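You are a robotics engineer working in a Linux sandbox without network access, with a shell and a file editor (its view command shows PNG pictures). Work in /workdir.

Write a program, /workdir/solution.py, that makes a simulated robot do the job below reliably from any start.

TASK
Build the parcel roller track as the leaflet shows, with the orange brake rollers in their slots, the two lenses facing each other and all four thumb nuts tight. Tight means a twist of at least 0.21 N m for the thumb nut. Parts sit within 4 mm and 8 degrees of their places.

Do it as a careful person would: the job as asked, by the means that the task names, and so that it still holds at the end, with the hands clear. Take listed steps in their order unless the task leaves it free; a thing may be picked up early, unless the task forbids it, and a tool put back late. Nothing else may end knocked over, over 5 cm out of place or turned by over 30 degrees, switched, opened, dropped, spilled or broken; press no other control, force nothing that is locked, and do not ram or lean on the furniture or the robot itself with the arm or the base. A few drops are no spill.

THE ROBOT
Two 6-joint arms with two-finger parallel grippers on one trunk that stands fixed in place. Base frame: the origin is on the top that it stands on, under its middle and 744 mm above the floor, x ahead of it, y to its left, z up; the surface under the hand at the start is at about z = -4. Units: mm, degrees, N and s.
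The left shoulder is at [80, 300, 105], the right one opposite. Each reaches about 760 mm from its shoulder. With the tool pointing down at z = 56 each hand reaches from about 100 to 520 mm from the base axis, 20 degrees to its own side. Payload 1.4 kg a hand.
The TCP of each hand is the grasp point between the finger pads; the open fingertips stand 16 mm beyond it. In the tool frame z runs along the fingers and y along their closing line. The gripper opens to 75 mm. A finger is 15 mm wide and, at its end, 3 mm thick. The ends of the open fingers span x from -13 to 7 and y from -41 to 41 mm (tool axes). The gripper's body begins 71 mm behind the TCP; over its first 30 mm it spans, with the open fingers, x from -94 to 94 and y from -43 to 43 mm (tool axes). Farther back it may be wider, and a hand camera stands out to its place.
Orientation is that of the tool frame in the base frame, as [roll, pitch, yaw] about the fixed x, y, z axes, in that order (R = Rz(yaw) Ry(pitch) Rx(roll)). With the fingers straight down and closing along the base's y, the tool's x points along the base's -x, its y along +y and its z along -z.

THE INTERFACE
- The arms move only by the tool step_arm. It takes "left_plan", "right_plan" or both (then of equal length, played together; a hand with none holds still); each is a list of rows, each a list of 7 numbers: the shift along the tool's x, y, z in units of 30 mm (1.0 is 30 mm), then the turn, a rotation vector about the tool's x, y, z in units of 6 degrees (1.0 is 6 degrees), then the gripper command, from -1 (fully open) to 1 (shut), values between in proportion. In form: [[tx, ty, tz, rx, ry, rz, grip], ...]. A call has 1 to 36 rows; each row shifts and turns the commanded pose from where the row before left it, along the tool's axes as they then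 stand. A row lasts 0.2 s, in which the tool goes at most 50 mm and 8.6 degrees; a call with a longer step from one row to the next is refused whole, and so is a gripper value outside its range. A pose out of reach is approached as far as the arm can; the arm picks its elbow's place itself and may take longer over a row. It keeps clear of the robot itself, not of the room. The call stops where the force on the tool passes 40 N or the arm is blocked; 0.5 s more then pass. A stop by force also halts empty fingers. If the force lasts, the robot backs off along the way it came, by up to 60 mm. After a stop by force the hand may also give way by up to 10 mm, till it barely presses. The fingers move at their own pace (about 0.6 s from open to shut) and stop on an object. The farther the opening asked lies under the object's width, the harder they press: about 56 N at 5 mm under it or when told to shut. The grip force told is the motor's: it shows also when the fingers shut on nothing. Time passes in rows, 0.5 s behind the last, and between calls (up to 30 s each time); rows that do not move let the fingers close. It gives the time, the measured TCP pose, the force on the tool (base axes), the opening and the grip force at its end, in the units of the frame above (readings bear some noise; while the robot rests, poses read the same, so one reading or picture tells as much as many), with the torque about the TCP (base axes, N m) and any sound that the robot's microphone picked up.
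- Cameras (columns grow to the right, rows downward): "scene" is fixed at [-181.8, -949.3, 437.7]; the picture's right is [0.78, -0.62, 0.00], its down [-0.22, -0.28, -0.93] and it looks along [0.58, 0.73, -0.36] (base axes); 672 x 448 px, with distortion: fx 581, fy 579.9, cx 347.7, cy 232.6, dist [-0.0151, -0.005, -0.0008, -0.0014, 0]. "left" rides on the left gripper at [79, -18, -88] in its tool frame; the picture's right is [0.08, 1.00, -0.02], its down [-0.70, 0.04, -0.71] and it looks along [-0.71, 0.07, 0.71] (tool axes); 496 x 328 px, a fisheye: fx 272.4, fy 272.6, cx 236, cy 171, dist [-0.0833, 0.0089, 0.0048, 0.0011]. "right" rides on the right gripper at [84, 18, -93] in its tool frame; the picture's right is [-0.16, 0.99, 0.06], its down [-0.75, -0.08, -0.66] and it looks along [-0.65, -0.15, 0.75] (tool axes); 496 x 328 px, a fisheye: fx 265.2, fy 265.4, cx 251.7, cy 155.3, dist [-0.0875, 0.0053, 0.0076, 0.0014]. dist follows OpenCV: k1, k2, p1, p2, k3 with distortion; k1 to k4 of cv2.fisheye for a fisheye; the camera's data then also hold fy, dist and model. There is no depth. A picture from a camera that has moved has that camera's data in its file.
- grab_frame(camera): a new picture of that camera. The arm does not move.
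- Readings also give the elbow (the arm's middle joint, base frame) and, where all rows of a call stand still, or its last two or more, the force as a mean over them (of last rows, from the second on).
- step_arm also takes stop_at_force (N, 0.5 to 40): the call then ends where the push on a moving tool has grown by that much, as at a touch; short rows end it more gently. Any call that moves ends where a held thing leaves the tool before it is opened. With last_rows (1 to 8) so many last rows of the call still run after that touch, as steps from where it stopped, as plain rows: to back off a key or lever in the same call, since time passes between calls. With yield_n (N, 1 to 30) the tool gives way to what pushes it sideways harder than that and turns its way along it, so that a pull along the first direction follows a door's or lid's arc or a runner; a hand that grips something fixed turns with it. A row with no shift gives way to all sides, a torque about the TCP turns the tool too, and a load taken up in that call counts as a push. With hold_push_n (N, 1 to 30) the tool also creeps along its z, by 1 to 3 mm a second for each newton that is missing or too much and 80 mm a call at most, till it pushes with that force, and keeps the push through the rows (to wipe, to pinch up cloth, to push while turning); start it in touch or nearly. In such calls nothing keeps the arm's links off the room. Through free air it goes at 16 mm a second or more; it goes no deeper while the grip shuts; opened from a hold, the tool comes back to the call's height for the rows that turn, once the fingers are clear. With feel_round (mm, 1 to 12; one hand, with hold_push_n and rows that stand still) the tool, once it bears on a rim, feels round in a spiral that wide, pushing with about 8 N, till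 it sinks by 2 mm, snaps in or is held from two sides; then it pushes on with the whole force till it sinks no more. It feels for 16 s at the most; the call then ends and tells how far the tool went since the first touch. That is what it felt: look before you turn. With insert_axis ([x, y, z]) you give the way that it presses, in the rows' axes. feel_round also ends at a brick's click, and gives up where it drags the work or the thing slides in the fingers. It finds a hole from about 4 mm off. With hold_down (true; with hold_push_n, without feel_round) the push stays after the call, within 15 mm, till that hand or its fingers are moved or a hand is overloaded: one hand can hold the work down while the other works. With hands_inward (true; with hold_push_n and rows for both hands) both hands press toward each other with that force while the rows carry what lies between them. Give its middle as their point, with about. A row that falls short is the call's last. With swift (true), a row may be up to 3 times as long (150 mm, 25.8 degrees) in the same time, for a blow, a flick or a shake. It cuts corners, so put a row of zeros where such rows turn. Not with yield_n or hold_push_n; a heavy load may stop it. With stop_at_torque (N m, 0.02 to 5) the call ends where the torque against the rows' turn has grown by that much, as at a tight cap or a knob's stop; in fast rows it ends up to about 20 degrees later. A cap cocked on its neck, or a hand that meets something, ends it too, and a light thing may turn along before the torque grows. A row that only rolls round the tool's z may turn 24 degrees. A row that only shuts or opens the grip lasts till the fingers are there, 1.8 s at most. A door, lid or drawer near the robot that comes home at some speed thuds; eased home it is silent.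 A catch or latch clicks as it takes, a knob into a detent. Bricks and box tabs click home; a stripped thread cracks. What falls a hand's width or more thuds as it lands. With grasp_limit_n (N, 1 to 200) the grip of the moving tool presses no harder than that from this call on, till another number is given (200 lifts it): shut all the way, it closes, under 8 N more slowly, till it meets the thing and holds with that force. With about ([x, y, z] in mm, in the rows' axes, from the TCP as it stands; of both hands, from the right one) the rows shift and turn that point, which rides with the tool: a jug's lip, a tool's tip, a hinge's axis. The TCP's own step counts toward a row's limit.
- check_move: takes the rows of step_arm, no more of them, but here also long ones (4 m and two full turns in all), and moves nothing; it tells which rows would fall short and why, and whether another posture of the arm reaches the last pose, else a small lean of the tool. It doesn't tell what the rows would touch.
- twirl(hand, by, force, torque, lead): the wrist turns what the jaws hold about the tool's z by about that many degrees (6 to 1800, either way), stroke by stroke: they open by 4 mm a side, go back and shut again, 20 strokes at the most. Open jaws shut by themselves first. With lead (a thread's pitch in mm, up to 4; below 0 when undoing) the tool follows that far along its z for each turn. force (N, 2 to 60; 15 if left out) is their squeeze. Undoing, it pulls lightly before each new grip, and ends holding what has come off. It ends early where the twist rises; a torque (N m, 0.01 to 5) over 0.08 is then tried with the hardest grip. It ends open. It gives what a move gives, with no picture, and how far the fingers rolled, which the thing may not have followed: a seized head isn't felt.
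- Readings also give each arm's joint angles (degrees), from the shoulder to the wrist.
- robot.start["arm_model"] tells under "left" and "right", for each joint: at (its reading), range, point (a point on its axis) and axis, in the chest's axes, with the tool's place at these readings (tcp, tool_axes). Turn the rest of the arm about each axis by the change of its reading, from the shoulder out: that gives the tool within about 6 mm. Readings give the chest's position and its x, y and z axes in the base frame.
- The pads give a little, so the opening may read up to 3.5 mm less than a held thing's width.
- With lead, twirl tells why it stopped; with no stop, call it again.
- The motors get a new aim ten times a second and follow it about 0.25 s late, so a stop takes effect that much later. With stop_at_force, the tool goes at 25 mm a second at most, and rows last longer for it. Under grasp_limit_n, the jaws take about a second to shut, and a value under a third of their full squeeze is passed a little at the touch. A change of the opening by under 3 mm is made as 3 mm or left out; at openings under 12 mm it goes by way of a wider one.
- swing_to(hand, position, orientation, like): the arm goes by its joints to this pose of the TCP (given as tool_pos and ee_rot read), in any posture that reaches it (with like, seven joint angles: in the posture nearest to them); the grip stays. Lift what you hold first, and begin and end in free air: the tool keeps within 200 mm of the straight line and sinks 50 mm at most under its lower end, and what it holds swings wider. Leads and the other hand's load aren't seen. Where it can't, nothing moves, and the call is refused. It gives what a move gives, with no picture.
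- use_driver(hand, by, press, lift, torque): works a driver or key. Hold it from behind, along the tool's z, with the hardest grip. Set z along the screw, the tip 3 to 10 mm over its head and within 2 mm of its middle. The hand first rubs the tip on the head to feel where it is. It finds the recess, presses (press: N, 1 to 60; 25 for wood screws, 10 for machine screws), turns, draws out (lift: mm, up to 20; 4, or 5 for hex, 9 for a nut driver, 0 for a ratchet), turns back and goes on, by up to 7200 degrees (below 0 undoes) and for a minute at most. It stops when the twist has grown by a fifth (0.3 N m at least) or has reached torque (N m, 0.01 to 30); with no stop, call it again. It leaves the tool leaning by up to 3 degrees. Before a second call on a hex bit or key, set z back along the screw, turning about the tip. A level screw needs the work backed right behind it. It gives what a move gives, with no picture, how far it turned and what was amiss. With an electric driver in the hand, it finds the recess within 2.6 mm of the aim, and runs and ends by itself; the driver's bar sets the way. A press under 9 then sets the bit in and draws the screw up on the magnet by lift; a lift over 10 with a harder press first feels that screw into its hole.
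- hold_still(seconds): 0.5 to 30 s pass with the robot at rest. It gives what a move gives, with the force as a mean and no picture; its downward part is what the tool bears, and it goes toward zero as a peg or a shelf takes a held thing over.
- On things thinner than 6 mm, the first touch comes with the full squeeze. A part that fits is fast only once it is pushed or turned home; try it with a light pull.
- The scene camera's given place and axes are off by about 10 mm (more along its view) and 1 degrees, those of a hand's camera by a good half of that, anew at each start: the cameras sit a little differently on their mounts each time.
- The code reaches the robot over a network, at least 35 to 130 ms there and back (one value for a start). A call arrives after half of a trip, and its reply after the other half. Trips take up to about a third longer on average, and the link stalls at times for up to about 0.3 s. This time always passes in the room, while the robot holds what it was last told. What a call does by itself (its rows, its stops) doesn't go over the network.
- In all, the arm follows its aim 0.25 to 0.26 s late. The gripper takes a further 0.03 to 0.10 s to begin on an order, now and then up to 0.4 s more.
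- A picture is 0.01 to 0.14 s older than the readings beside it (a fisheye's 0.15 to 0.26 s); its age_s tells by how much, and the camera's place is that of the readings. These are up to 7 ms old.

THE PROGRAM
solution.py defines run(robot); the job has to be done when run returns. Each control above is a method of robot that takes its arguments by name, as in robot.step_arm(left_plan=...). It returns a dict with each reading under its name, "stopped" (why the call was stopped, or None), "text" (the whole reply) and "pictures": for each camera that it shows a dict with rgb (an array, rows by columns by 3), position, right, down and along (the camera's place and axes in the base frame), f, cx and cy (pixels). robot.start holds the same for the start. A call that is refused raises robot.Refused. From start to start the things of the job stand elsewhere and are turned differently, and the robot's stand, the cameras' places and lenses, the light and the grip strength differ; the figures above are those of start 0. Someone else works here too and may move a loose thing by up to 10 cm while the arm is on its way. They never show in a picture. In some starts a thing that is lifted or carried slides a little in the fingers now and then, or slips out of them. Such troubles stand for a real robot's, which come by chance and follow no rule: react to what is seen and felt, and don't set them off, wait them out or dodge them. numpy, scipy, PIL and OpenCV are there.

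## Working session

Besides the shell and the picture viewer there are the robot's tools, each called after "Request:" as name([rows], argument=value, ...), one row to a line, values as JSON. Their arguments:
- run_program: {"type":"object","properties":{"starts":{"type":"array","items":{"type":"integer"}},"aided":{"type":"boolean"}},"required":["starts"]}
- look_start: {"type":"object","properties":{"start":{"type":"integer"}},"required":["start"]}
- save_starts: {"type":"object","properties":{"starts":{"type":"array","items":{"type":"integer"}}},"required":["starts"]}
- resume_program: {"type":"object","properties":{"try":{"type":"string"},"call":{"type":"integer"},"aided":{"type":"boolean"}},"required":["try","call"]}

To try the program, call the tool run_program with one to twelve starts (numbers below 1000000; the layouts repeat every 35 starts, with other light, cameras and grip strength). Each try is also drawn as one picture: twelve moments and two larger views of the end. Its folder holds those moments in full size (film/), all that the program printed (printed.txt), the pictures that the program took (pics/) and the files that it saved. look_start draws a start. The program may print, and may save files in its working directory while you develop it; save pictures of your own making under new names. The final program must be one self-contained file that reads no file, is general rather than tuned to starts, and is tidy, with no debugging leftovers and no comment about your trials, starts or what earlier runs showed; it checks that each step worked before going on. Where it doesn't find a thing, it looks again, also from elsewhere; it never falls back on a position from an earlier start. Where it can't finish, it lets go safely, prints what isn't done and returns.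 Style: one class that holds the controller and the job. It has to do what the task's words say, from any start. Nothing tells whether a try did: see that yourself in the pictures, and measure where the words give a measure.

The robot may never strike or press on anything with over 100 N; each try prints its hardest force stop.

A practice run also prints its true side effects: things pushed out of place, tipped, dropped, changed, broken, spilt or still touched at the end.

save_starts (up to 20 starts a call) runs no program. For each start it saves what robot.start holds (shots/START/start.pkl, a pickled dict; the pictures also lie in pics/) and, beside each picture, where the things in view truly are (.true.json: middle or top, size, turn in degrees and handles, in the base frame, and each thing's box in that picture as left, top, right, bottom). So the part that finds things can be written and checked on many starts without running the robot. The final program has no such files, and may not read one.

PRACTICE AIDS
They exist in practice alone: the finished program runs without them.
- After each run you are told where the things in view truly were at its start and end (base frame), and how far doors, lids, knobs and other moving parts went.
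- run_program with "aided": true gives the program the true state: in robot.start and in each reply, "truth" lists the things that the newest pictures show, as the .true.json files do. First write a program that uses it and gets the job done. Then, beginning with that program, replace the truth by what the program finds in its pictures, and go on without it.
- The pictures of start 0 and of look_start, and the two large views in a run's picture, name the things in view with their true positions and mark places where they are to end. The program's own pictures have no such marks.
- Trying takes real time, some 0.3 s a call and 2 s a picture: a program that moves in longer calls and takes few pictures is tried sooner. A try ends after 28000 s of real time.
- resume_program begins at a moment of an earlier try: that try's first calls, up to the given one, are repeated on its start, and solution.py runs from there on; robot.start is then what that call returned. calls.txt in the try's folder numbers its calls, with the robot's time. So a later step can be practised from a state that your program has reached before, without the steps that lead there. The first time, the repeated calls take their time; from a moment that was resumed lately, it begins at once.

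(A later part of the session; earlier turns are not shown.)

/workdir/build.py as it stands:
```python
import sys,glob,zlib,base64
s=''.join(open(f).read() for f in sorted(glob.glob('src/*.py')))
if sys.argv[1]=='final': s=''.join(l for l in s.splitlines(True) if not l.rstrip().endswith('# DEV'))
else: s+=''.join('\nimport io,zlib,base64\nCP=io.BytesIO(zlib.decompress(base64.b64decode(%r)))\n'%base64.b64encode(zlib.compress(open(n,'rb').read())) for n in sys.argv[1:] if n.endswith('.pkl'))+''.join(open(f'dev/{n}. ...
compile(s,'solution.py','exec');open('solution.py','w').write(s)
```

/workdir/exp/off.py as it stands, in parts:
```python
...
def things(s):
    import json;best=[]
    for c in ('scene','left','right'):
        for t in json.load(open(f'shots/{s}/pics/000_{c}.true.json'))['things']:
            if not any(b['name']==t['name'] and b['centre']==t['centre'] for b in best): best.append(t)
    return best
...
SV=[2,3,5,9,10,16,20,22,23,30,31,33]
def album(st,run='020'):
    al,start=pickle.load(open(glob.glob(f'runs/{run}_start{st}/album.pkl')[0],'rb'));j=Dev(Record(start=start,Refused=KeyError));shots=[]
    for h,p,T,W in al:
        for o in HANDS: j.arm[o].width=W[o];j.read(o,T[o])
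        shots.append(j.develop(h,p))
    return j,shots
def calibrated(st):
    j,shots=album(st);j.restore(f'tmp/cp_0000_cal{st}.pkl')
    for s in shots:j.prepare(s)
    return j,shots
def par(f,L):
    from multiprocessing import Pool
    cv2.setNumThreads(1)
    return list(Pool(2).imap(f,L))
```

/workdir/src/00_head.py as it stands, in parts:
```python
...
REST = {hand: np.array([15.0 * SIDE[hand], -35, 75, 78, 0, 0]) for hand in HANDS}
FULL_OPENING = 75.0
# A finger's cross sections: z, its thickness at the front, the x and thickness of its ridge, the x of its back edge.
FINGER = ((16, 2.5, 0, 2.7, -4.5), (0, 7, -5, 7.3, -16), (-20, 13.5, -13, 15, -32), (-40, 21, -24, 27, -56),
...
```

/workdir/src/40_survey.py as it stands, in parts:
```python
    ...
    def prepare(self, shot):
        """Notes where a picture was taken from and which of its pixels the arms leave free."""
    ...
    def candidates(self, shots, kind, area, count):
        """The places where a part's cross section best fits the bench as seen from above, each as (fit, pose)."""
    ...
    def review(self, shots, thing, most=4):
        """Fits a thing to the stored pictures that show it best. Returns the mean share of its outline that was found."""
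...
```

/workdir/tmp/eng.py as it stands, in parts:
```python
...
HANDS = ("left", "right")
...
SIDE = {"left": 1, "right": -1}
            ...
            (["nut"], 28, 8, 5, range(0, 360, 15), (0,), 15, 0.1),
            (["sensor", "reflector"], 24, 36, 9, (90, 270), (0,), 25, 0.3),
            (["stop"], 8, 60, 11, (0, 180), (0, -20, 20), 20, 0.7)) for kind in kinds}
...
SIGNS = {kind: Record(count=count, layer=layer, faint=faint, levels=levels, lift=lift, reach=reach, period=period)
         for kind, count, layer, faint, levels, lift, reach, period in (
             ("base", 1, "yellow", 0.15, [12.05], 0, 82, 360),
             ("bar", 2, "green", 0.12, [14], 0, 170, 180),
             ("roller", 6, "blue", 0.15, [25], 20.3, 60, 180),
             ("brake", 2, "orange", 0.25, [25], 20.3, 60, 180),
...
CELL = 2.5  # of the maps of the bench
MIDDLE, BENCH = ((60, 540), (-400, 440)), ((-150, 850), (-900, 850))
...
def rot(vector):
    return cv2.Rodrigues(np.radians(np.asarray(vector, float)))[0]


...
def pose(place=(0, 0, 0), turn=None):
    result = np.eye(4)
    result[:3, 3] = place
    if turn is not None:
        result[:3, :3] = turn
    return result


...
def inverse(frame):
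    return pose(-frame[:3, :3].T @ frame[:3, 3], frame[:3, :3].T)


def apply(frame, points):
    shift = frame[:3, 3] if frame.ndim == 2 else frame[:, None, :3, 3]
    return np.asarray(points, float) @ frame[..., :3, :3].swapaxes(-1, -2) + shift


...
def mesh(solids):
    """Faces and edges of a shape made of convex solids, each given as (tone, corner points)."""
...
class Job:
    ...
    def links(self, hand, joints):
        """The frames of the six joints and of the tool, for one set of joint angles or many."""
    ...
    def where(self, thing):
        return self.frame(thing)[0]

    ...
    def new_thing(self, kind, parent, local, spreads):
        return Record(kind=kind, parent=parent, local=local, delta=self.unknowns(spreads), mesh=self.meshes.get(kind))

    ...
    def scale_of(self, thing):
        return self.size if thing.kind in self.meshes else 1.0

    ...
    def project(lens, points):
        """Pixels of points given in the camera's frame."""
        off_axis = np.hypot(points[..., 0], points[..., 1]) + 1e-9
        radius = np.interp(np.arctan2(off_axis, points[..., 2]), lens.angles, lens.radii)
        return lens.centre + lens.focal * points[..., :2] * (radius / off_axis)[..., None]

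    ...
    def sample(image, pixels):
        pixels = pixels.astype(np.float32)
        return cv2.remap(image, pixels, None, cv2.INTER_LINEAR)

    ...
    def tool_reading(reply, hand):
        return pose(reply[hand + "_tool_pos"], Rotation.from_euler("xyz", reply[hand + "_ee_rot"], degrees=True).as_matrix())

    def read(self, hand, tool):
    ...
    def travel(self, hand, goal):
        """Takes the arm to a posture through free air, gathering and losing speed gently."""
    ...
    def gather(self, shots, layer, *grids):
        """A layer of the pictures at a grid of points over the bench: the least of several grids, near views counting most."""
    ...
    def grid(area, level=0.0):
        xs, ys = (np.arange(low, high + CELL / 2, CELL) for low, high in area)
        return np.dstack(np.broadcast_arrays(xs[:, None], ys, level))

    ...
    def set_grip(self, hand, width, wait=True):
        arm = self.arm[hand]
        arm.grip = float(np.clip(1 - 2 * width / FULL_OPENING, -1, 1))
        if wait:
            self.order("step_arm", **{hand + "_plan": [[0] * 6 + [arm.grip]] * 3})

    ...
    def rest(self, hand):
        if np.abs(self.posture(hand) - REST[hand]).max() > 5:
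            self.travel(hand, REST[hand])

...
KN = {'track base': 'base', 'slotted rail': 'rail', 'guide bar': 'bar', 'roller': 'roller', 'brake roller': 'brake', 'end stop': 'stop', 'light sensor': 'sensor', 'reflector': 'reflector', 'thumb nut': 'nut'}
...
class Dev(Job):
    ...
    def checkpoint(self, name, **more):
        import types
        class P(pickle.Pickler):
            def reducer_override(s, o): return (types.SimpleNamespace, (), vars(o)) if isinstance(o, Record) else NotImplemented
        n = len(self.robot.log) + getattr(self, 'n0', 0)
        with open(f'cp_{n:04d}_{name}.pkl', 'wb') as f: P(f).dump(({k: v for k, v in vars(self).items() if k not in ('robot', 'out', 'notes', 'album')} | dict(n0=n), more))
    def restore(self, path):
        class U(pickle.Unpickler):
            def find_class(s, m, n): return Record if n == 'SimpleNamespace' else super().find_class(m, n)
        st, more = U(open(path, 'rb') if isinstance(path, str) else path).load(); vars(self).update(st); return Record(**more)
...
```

View /workdir/tmp/m.png

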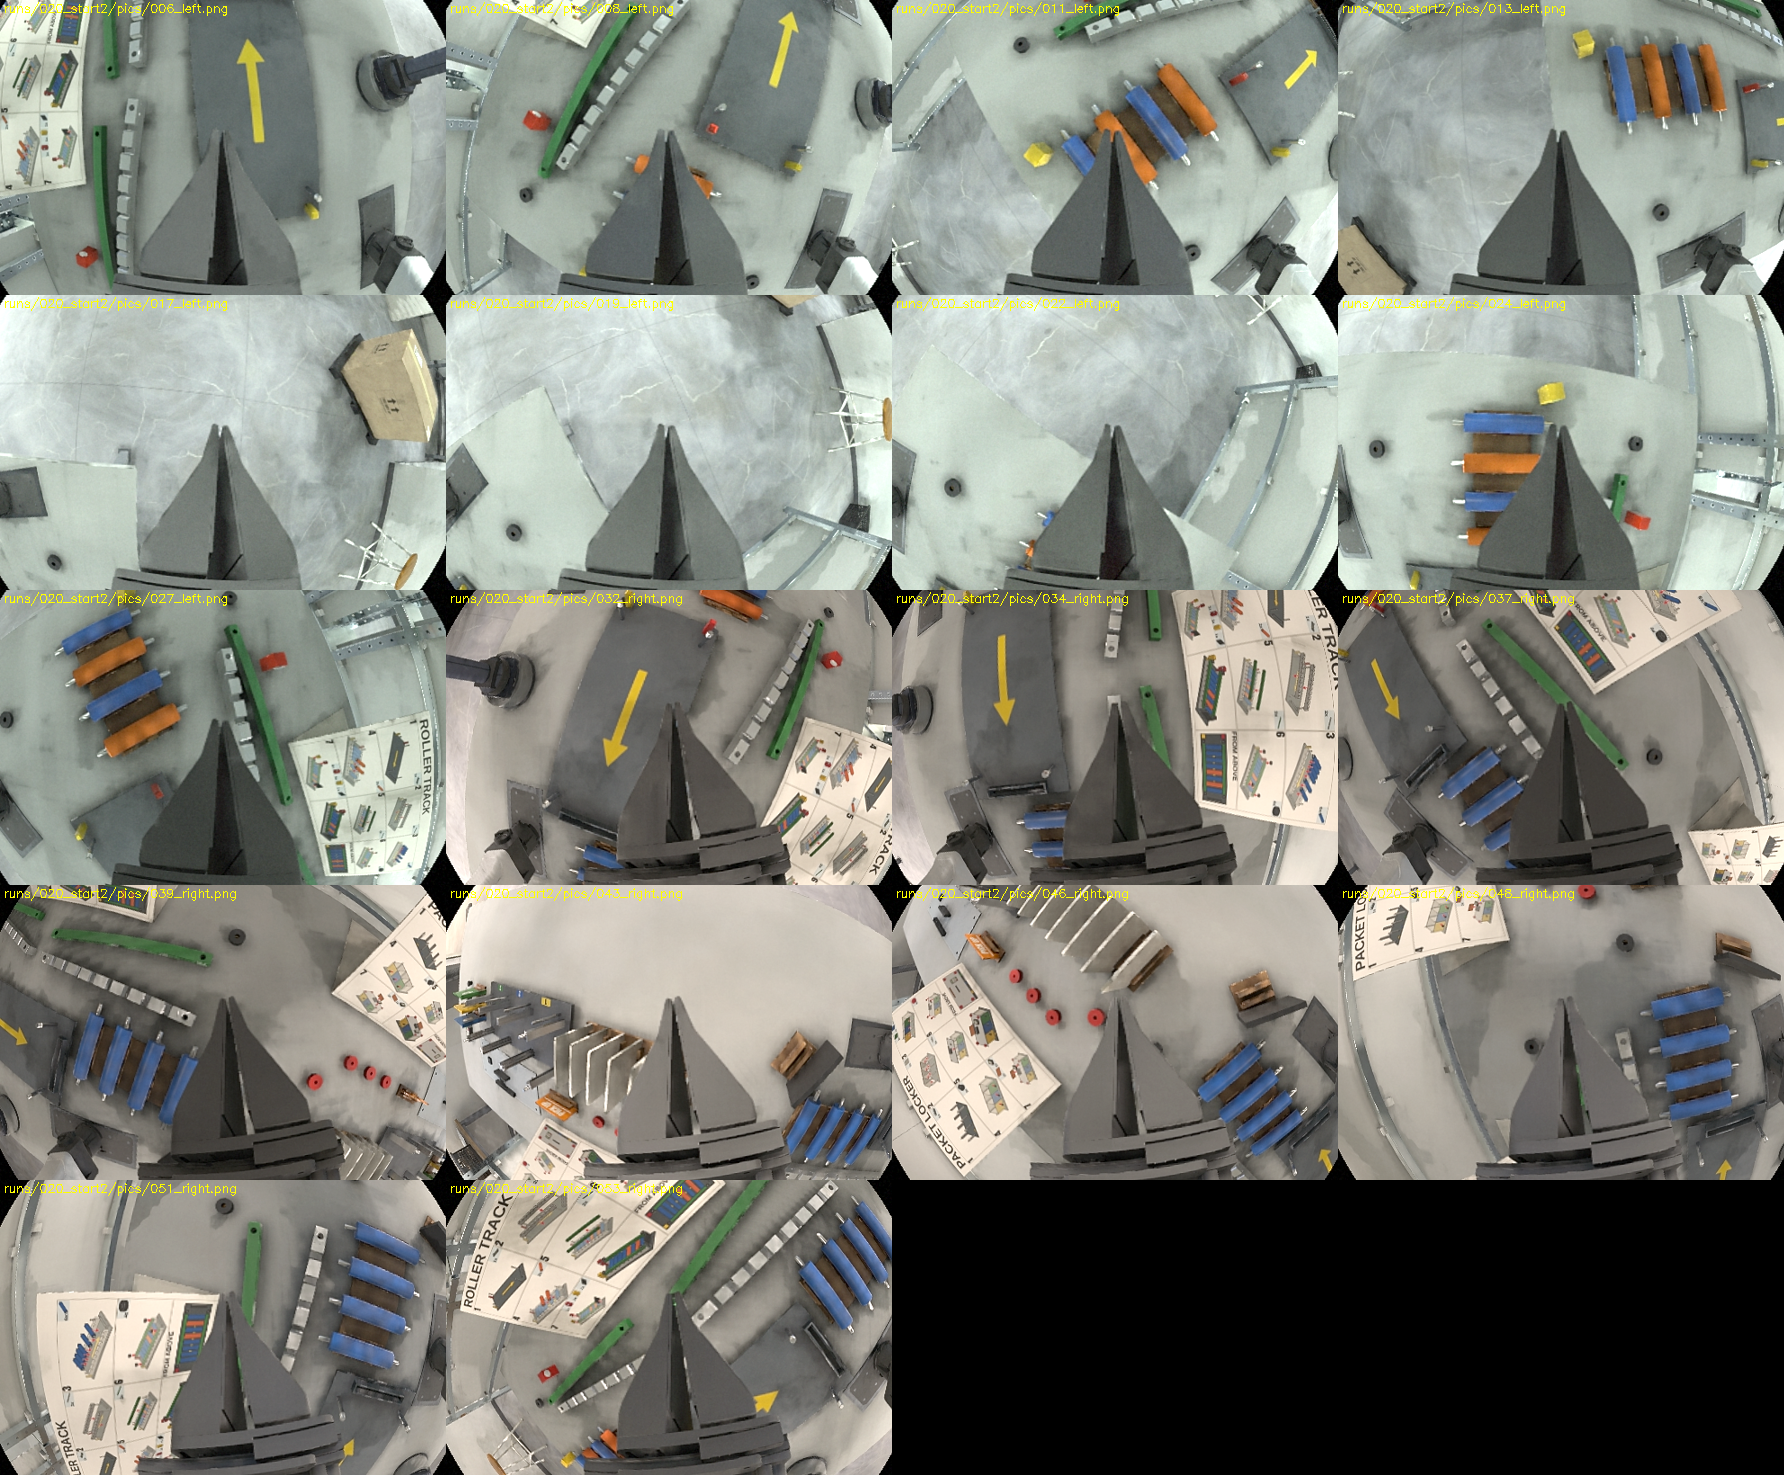

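View /workdir/tmp/a.png

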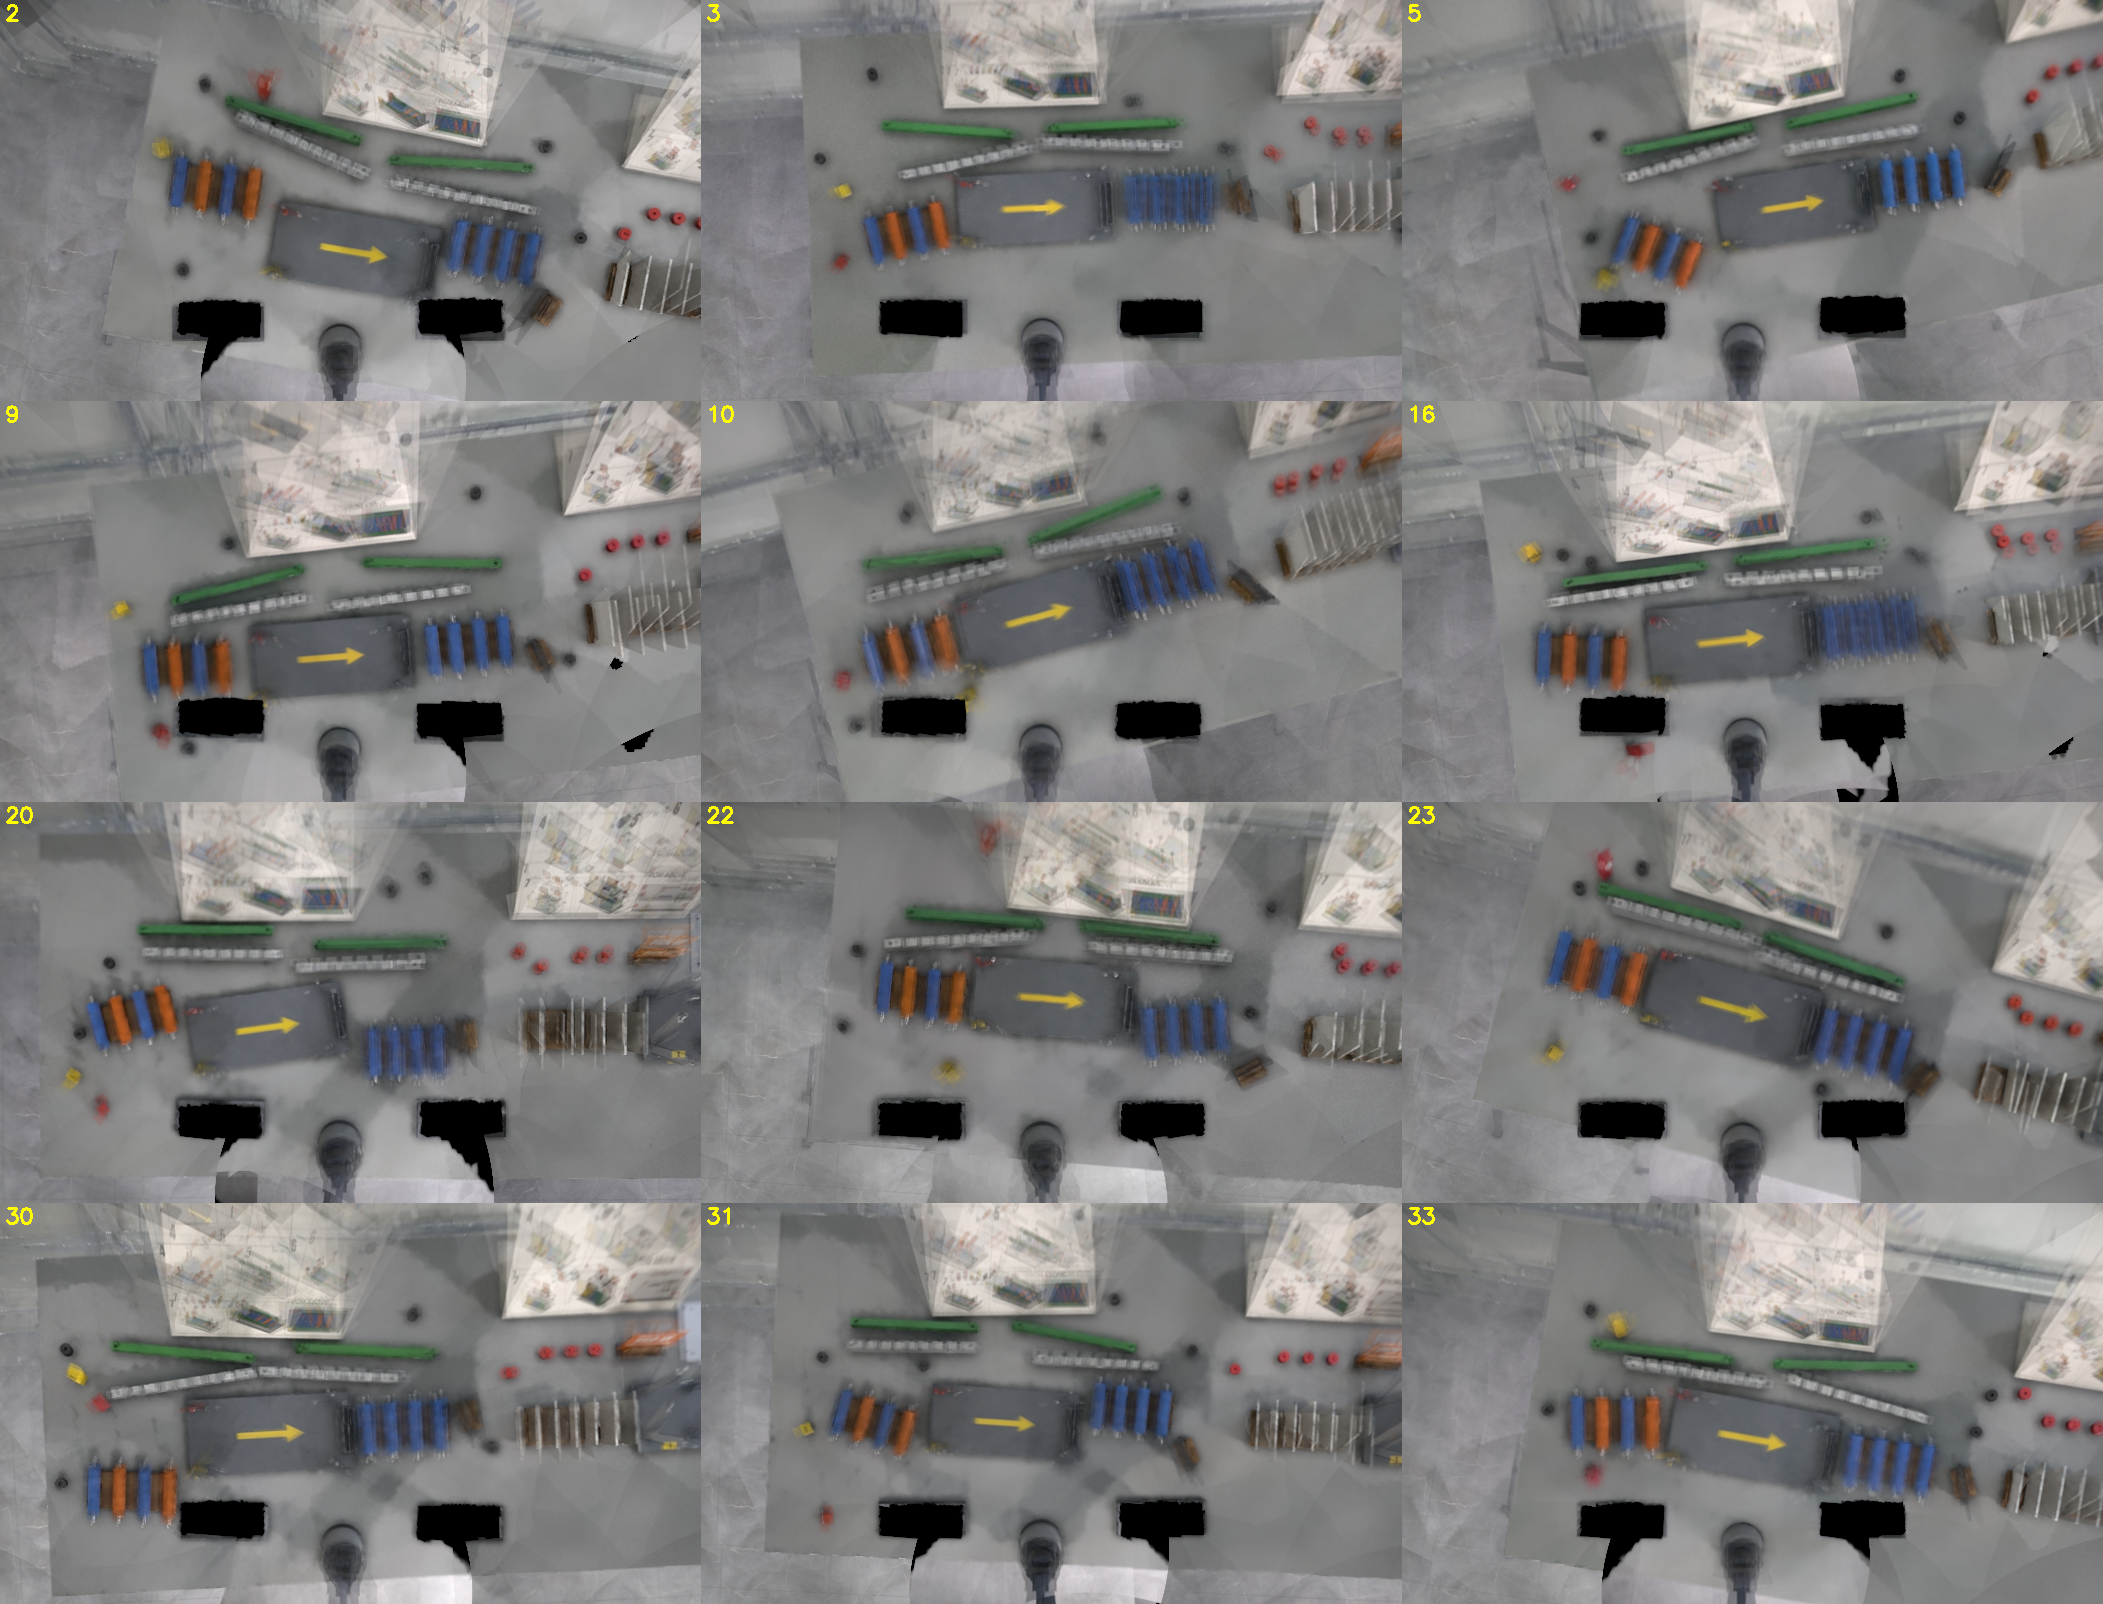

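```bash
cd /workdir; cat >> src/40_survey.py <<'E'

    def new_part(self, kind, local):
        return self.new_thing(kind, None, local, self.lying(kind))

    @staticmethod
    def lying(kind, spread=5.0):
        """The doubt in the pose of a part that lies on the bench or in its rack."""
        sign = SIGNS[kind]
        return [spread, spread, 0.5 * (sign.lift > 0), 0, 0, min(np.degrees(spread / sign.reach), sign.period / 8)]

    def find(self, shots, kind, area, count):
        """Adds the parts of a kind that the pictures show in an area, up to a given number, and returns them."""
        for shot in shots:
            self.prepare(shot)
        known, trials, found = (self.mean, self.cov, self.parts), [], []
        for fit, local in self.candidates(shots, kind, area, count + 6):
            if fit > 0.3:
                self.parts = self.parts + [self.new_part(kind, local)]
                trials.append((fit * self.review(shots, self.parts[-1]), local))
                trials[-1] += (fit, )  # DEV
                self.mean, self.cov, self.parts = known
        self.trials = trials  # DEV
        for score, local, *_ in sorted(trials, key=lambda trial: -trial[0])[:count]:
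            if score > 0.2:
                found.append(self.new_part(kind, local))
                self.parts.append(found[-1])
                self.review(shots, found[-1], most=7)
        return found
E
cat > exp/t11.py <<'E'
from off import *
def f(st):
    j,shots=calibrated(st);T=things(st);t0=time.time();out=[]
    for k in sys.argv[1:] or ['bar','rail','brake','roller','sensor','reflector','stop','nut']:
        n=SIGNS[k].count;F=j.find(shots,k,BENCH,n);tr=[t['centre'][:2] for t in T if KN[t['name']]==k]
        e=max([min(np.linalg.norm(j.where(p)[:2,3]-c) for c in tr) for p in F]) if tr and F else -1
        R=sorted(j.trials,key=lambda t:-t[0]);out.append(f"{k[:3]}{len(F)} e{e:.0f} "+'/'.join(f'{t[2]:.2f}*{t[0]/t[2]:.2f}'.replace('0.','.') for t in R[n-1:n+1]))
    print(st,' | '.join(out),round(time.time()-t0),flush=True)
    os.chdir('tmp');j.checkpoint(f'all{st}');os.chdir('..')
par(f,SV)
E
OMP_NUM_THREADS=1 python3 exp/t11.py
```

```text
2 bar2 e16 .68*.63 | rai2 e15 .77*.67/.57*.35 | bra2 e16 .79*.39 | rol6 e16 .84*.87/.49*.30 | sen1 e16 .80*.79 | ref1 e15 .78*.67/.49*.11 | sto1 e8 .50*.63/.56*.51 | nut4 e-1 .77*.77/.65*.38 25
3 bar2 e4 .83*.74 | rai2 e3 .82*.73/.49*.28 | bra2 e5 .69*.42/.42*.16 | rol6 e5 .88*.89/.33*.26 | sen1 e5 .84*.76 | ref1 e5 .81*.75/.53*.21 | sto1 e3 .79*.64/.60*.50 | nut4 e-1 .81*.71/.61*.44 27
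9 bar2 e22 .81*.70 | rai2 e21 .82*.74/.56*.39 | bra2 e16 .79*.43/.41*.33 | rol6 e23 .87*.82/.46*.19 | sen1 e16 .82*.85 | ref1 e16 .74*.66/.59*.10 | sto1 e23 .71*.66/.50*.51 | nut4 e-1 .77*.76/.71*.32 24
5 bar2 e18 .80*.54 | rai2 e17 .80*.76/.59*.27 | bra2 e14 .77*.40/.32*.47 | rol6 e17 .88*.80/.35*.19 | sen1 e13 .80*.72 | ref1 e15 .85*.74 | sto1 e17 .65*.71/.54*.29 | nut4 e-1 .78*.81/.61*.51 27
16 bar2 e9 .83*.64 | rai2 e9 .78*.73/.57*.38 | bra2 e9 .75*.43/.36*.21 | rol3 e11 .31*.36/.36*.00 | sen1 e13 .72*.77 | ref1 e7 .72*.67 | sto1 e689 .62*.47/.67*.38 | nut4 e-1 .64*.38/.66*.29 25
10 bar2 e18 .61*.59 | rai2 e18 .75*.71/.37*.41 | bra2 e12 .75*.41/.33*.32 | rol6 e18 .82*.75/.31*.09 | sen1 e11 .75*.65 | ref1 e-1 .74*.66/.35*.17 | sto1 e19 .51*.56/.57*.40 | nut4 e992 .62*.58/.70*.51 25
22 bar2 e9 .59*.50 | rai2 e8 .75*.72/.63*.44 | bra2 e5 .80*.42 | rol6 e7 .88*.83/.41*.37 | sen1 e4 .71*.74 | ref1 e-1 .70*.70 | sto1 e8 .48*.66/.52*.46 | nut4 e1104 .75*.82/.62*.43 24
20 bar2 e8 .76*.56 | rai2 e7 .83*.66/.63*.37 | bra2 e11 .78*.34/.55*.18 | rol6 e9 .89*.77/.38*.36 | sen1 e10 .80*.79 | ref1 e10 .82*.69/.67*.32 | sto1 e3 .56*.67/.56*.54 | nut4 e-1 .75*.78/.63*.44 28
23 bar1 e4 .73*.27 | rai2 e7 .76*.68/.43*.55 | bra2 e7 .76*.44/.36*.10 | rol6 e7 .88*.73/.44*.28 | sen1 e5 .85*.73 | ref1 e8 .78*.66/.49*.20 | sto1 e4 .61*.62/.62*.48 | nut4 e-1 .80*.82/.65*.32 23
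30 bar2 e15 .76*.66 | rai2 e14 .83*.72/.63*.37 | bra2 e14 .76*.40/.50*.26 | rol6 e14 .89*.82/.42*.33 | sen1 e19 .74*.74 | ref1 e16 .82*.68/.62*.21 | sto0 e-1 .51*.33/.49*.34 | nut4 e-1 .77*.82/.61*.44 24
31 bar2 e4 .79*.67 | rai2 e5 .79*.70/.62*.40 | bra2 e4 .77*.44/.49*.20 | rol6 e5 .86*.83/.30*.27 | sen1 e5 .85*.78 | ref1 e5 .81*.75/.70*.26 | sto1 e6 .63*.65/.52*.53 | nut4 e-1 .72*.76/.71*.39 27
33 bar2 e4 .77*.56 | rai2 e5 .79*.74/.32*.31 | bra2 e6 .75*.45 | rol6 e6 .88*.83/.50*.28 | sen1 e7 .76*.79 | ref1 e5 .64*.82/.34*.33 | sto1 e7 .65*.71/.56*.46 | nut4 e-1 .83*.71/.62*.37 25
```

```bash
cd /workdir; cat >> exp/off.py <<'E'
def surveyed(st,name='all'):
    j,shots=album(st);j.restore(f'tmp/cp_0000_{name}{st}.pkl')
    for s in shots:j.prepare(s)
    return j,shots
def topview(j,shots,label='',level=0.0):
    for s in shots:
        for k in range(3): s.layers[k]=np.ascontiguousarray(s.rgb[...,k])
    im=np.dstack([j.gather(shots,k,j.grid(BENCH,level)) for k in (2,1,0)])
    im=(np.clip(im/200,0,1)**.8*255).astype(np.uint8).copy()
    for p in j.parts+j.furniture:
        c=apply(j.where(p),j.scale_of(p)*p.mesh.corners)[:,:2];c=((c-[BENCH[0][0],BENCH[1][0]])/CELL)[:,::-1]
        cv2.polylines(im,[cv2.convexHull(np.round(c).astype(np.int32))],True,(255,0,255),1)
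    im=im[::-1,::-1].copy();cv2.putText(im,str(label),(5,20),0,.7,(0,255,255),2);return im
def sheet(R,cols,path='tmp/a.png'):
    R=list(R)+[R[0]*0]*(-len(R)%cols);cv2.imwrite(path,np.vstack([np.hstack(R[i:i+cols]) for i in range(0,len(R),cols)]))
def rel_err(j,T,p):
    b=[t for t in T if t['name']=='track base'][0];Bt=pose([*b['centre'][:2],0],rot([0,0,b['yaw']]))
    tr=[apply(inverse(Bt),t['centre'])[:2] for t in T if KN[t['name']]==p.kind];q=(inverse(j.where(j.base))@j.where(p))[:2,3]
    return min([np.linalg.norm(q-c) for c in tr],default=-1)
E
cat > exp/t12.py <<'E'
from off import *
def f(st):
    j,shots=surveyed(st);T=things(st);print(st,[round(rel_err(j,T,p)) for p in j.parts],[j.mean[j.arm[h].offsets] for h in HANDS],[j.mean[j.arm[h].stand][:3] for h in HANDS]);return topview(j,shots,st)
sheet(par(f,[16,23,9,30,10,2]),3)
E
OMP_NUM_THREADS=1 python3 exp/t12.py
```

```text
16 [0, 3, 4, 2, 4, 3, 4, 5, 4, 5, 5, 5, 685, -1, -1, -1, -1] [array([ 0.41, -0.23,  0.66,  3.32, -2.01, -3.63]), array([-0.46,  0.38, -0.29, -2.61,  0.95, -0.17])] [array([ 9.87, -3.21, -2.76]), array([-7.55,  2.28,  1.07])]
9 [0, 2, 3, 3, 2, 0, 0, 4, 4, 4, 4, 1, 1, 2, 1, 5, -1, -1, -1, -1] [array([-0.41,  0.15,  0.58,  4.17, -1.47,  0.63]), array([-0.3 ,  0.17,  0.33,  4.32, -0.07, -0.96])] [array([ 2.99, -3.15, -1.66]), array([-2.69,  4.32,  0.33])]
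10 [0, 5, 5, 5, 5, 5, 6, 6, 5, 7, 8, 7, 5, 4, -1, 9, 8, 546, 1002, 953] [array([ 0.35, -0.59,  0.36,  4.35,  0.69,  4.53]), array([ 0.13,  0.07,  0.23,  0.68,  0.74, -0.66])] [array([ 7.33, -7.35,  0.8 ]), array([-8.61,  7.85, -0.73])]
```

View /workdir/tmp/a.png

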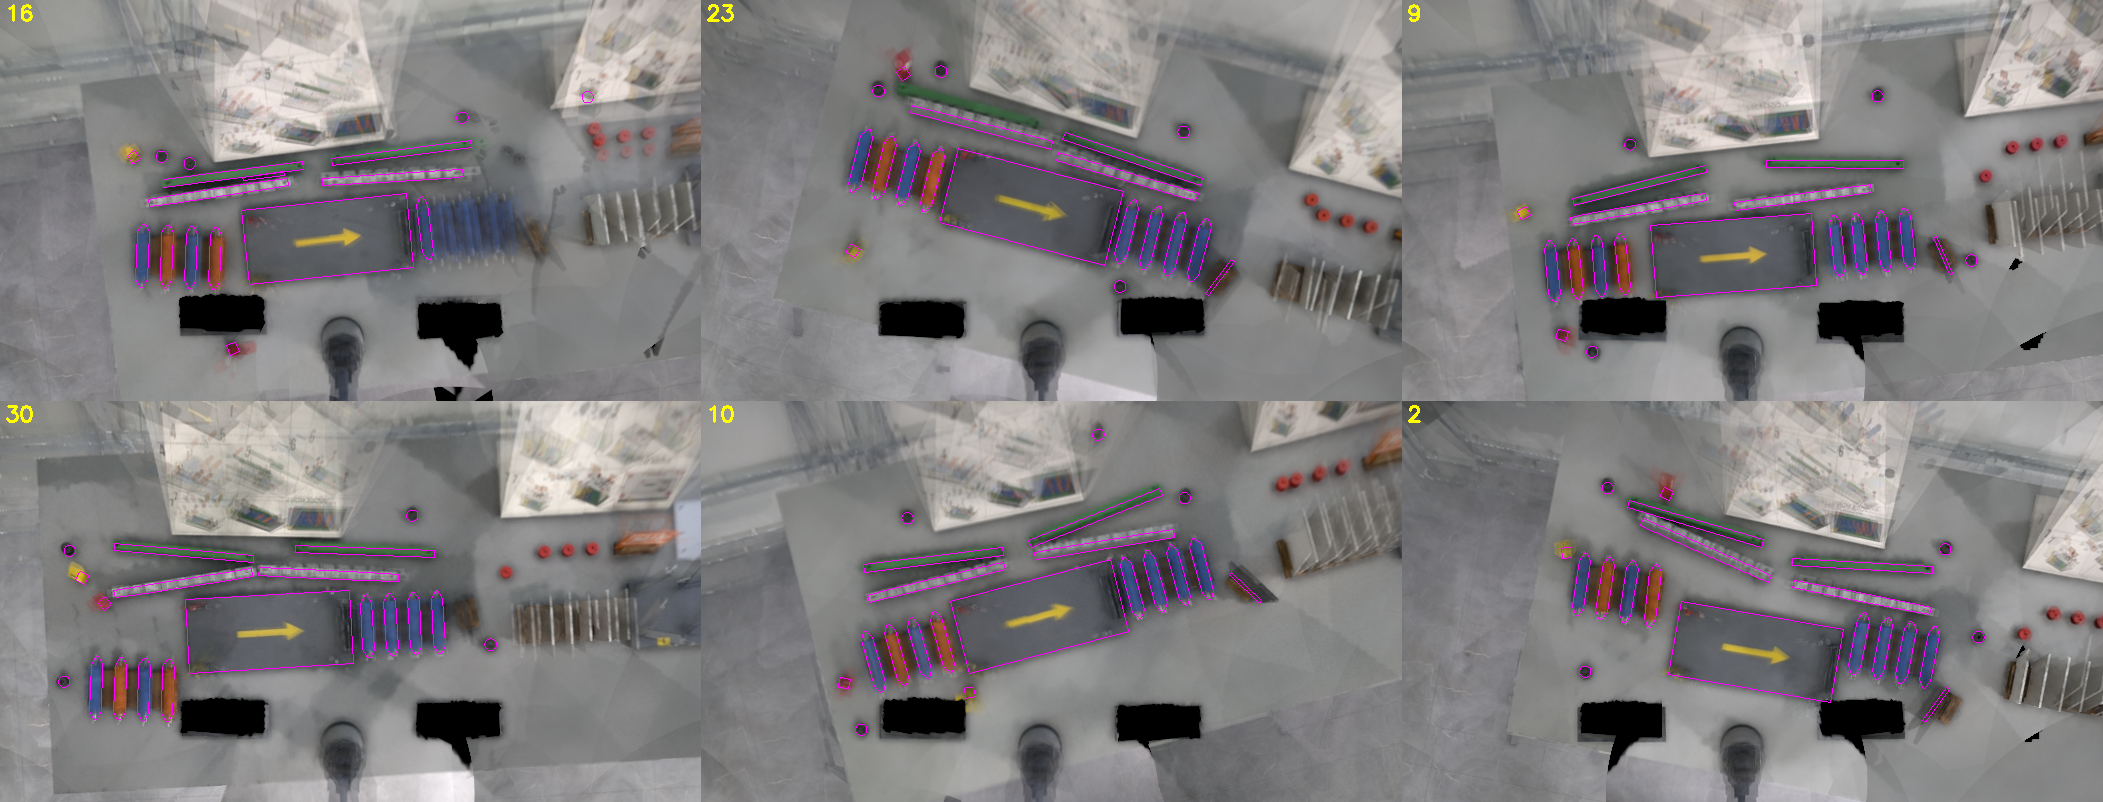

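```bash
cd /workdir; cat > exp/t13.py <<'E'
from off import *
j,shots=calibrated(2)
Bs=[]
for st in range(35):
    b=[t for t in things(st) if t['name']=='track base'][0];Bs.append(pose([*b['centre'][:2],0],rot([0,0,b['yaw']])))
P=np.array([apply(B,[[-80,0,12],[0,0,12],[80,0,12]]) for B in Bs])
for h in HANDS:
  sh=[s for s in shots if s.hand==h][1];s=SIDE[h]
  for m in (1,-1):
    o=[]
    for q1 in range(-100,20,10):
        T=j.links(h,np.array([q1*s,0,85,77,36*m*s,-96*m*s]))[-1];C=T@j.arm[h].camera.local
        v=j.sample(sh.free,j.project(sh.lens,apply(inverse(C),P))).min(1)>.9
        print(h,m,'%4d'%q1,''.join('#' if x else '.' for x in v),T[:3,3].round(),C[:3,3].round()) if v.any() else 0
print([(t['name'],t['centre']) for t in things(10) if 'nut' in t['name']])
E
OMP_NUM_THREADS=1 python3 exp/t13.py
```

```text
left 1  -60 ...............#................... [105. -43. 278.] [ 93. -37. 393.]
left 1  -50 .....#.........#................... [164. -30. 278.] [151. -26. 393.]
left 1  -40 ....##.........#........#.......... [219.  -8. 278.] [206.  -5. 393.]
left 1  -30 .#..##...#..............#.......... [270.  25. 278.] [257.  25. 393.]
left 1  -20 ###.###.##.##...#..#......#.....### [315.  66. 278.] [302.  63. 393.]
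left 1  -10 .###..#####.#.#.#..#.##..##.##..### [352. 113. 278.] [339. 109. 393.]
left 1    0 .###..#####.###.##.#.###.####..#### [380. 167. 278.] [368. 160. 393.]
left 1   10 .###..#####.###.##.###.#..###.##### [398. 224. 278.] [388. 216. 393.]
left -1 -100 #############.####.#.######.##.#### [136. -38. 278.] [153.   4. 384.]
left -1  -90 #..##########.####.#.#########.#### [193. -20. 278.] [203.  24. 384.]
left -1  -80 ...###.#..#.##..##..####.#.######.. [247.   8. 278.] [249.  54. 384.]
left -1  -70 .......#.....#...#..#......#..##... [294.  45. 278.] [289.  90. 384.]
left -1  -60 .............#....#.#......#..#.... [335.  90. 278.] [322. 133. 384.]
left -1  -50 .............#....#.#......#..#.... [368. 141. 278.] [347. 181. 384.]
left -1  -40 .............#....#.#.........#.... [390. 196. 278.] [363. 232. 384.]
left -1  -30 ..................#................ [403. 255. 278.] [370. 286. 384.]
left -1  -20 ..................#................ [406. 316. 278.] [368. 340. 384.]
left -1  -10 ..................#................ [398. 376. 278.] [356. 393. 384.]
right 1  -70 ..................#................ [ 44.  46. 278.] [ 24.  34. 402.]
right 1  -60 .............#....#.#.........#.... [105.  43. 278.] [ 83.  35. 402.]
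right 1  -50 .............#....#.#......#..#.... [164.  30. 278.] [141.  26. 402.]
right 1  -40 .#...........#......#......#..#.... [219.   8. 278.] [196.   7. 402.]
right 1  -30 .##...#..#......#..#.............## [270. -25. 278.] [247. -21. 402.]
right 1  -20 .##...####....#.##.#.#.#..#.#..#.## [315. -66. 278.] [293. -58. 402.]
right 1  -10 #####.#.#####.#.#..#.######.#...### [ 352. -113.  278.] [ 331. -102.  402.]
right 1    0 #####.#.#####.###..#..#.###.##..### [ 380. -167.  278.] [ 362. -152.  402.]
right 1   10 #############.###..#..#.###.##..### [ 398. -224.  278.] [ 383. -207.  402.]
right -1 -100 ######################..#.######### [136.  38. 278.] [159.  -0. 396.]
right -1  -90 ################################### [193.  20. 278.] [210. -22. 396.]
right -1  -80 #.####..#.###.##.##.######.#######. [247.  -8. 278.] [256. -52. 396.]
right -1  -70 #...##.....#...#..#...#.#.......... [294. -45. 278.] [296. -90. 396.]
right -1  -60 ....##.........#........#.......... [335. -90. 278.] [ 329. -134.  396.]
right -1  -50 ...............#................... [ 368. -141.  278.] [ 354. -183.  396.]
[('thumb nut', [38.0, 454.0, 2.0])]
```

```bash
cd /workdir; python3 - <<'E'
s=open('src/00_head.py').read()
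s=s.replace('FULL_OPENING = 75.0\n','''# The left arm's postures for looking over the bench, with the camera on one side of the fingers and then on the other.
SWEEP = np.array([[swing, 0, 85, 77, 36 * way, -96 * way]
                  for way, swings in ((1, (-45, -20, 10, 35, 60)), (-1, (80, 50, 20, -10, -40, -65, -90))) for swing in swings])
FULL_OPENING = 75.0
''')
open('src/00_head.py','w').write(s)
E
cat > dev/e5.py <<'E'
def main(j):
    album=[]
    def shoot(h):
        p=j.robot.grab_frame(camera=h)['pictures'][h];album.append((h,p,{o:j.tool_reading(j.reply,o) for o in HANDS},{o:j.arm[o].width for o in HANDS}))
    for h in HANDS:j.rest(h)
    for h in HANDS:
        s=SIDE[h];j.set_grip(h,2,wait=False)
        for q in SWEEP*[s,1,1,1,s,s]:
            j.travel(h,q);shoot(h)
        j.rest(h)
    pickle.dump((album,j.robot.start),open('album.pkl','wb'))
E
python3 build.py aid e5
```

```text
(no output)
```

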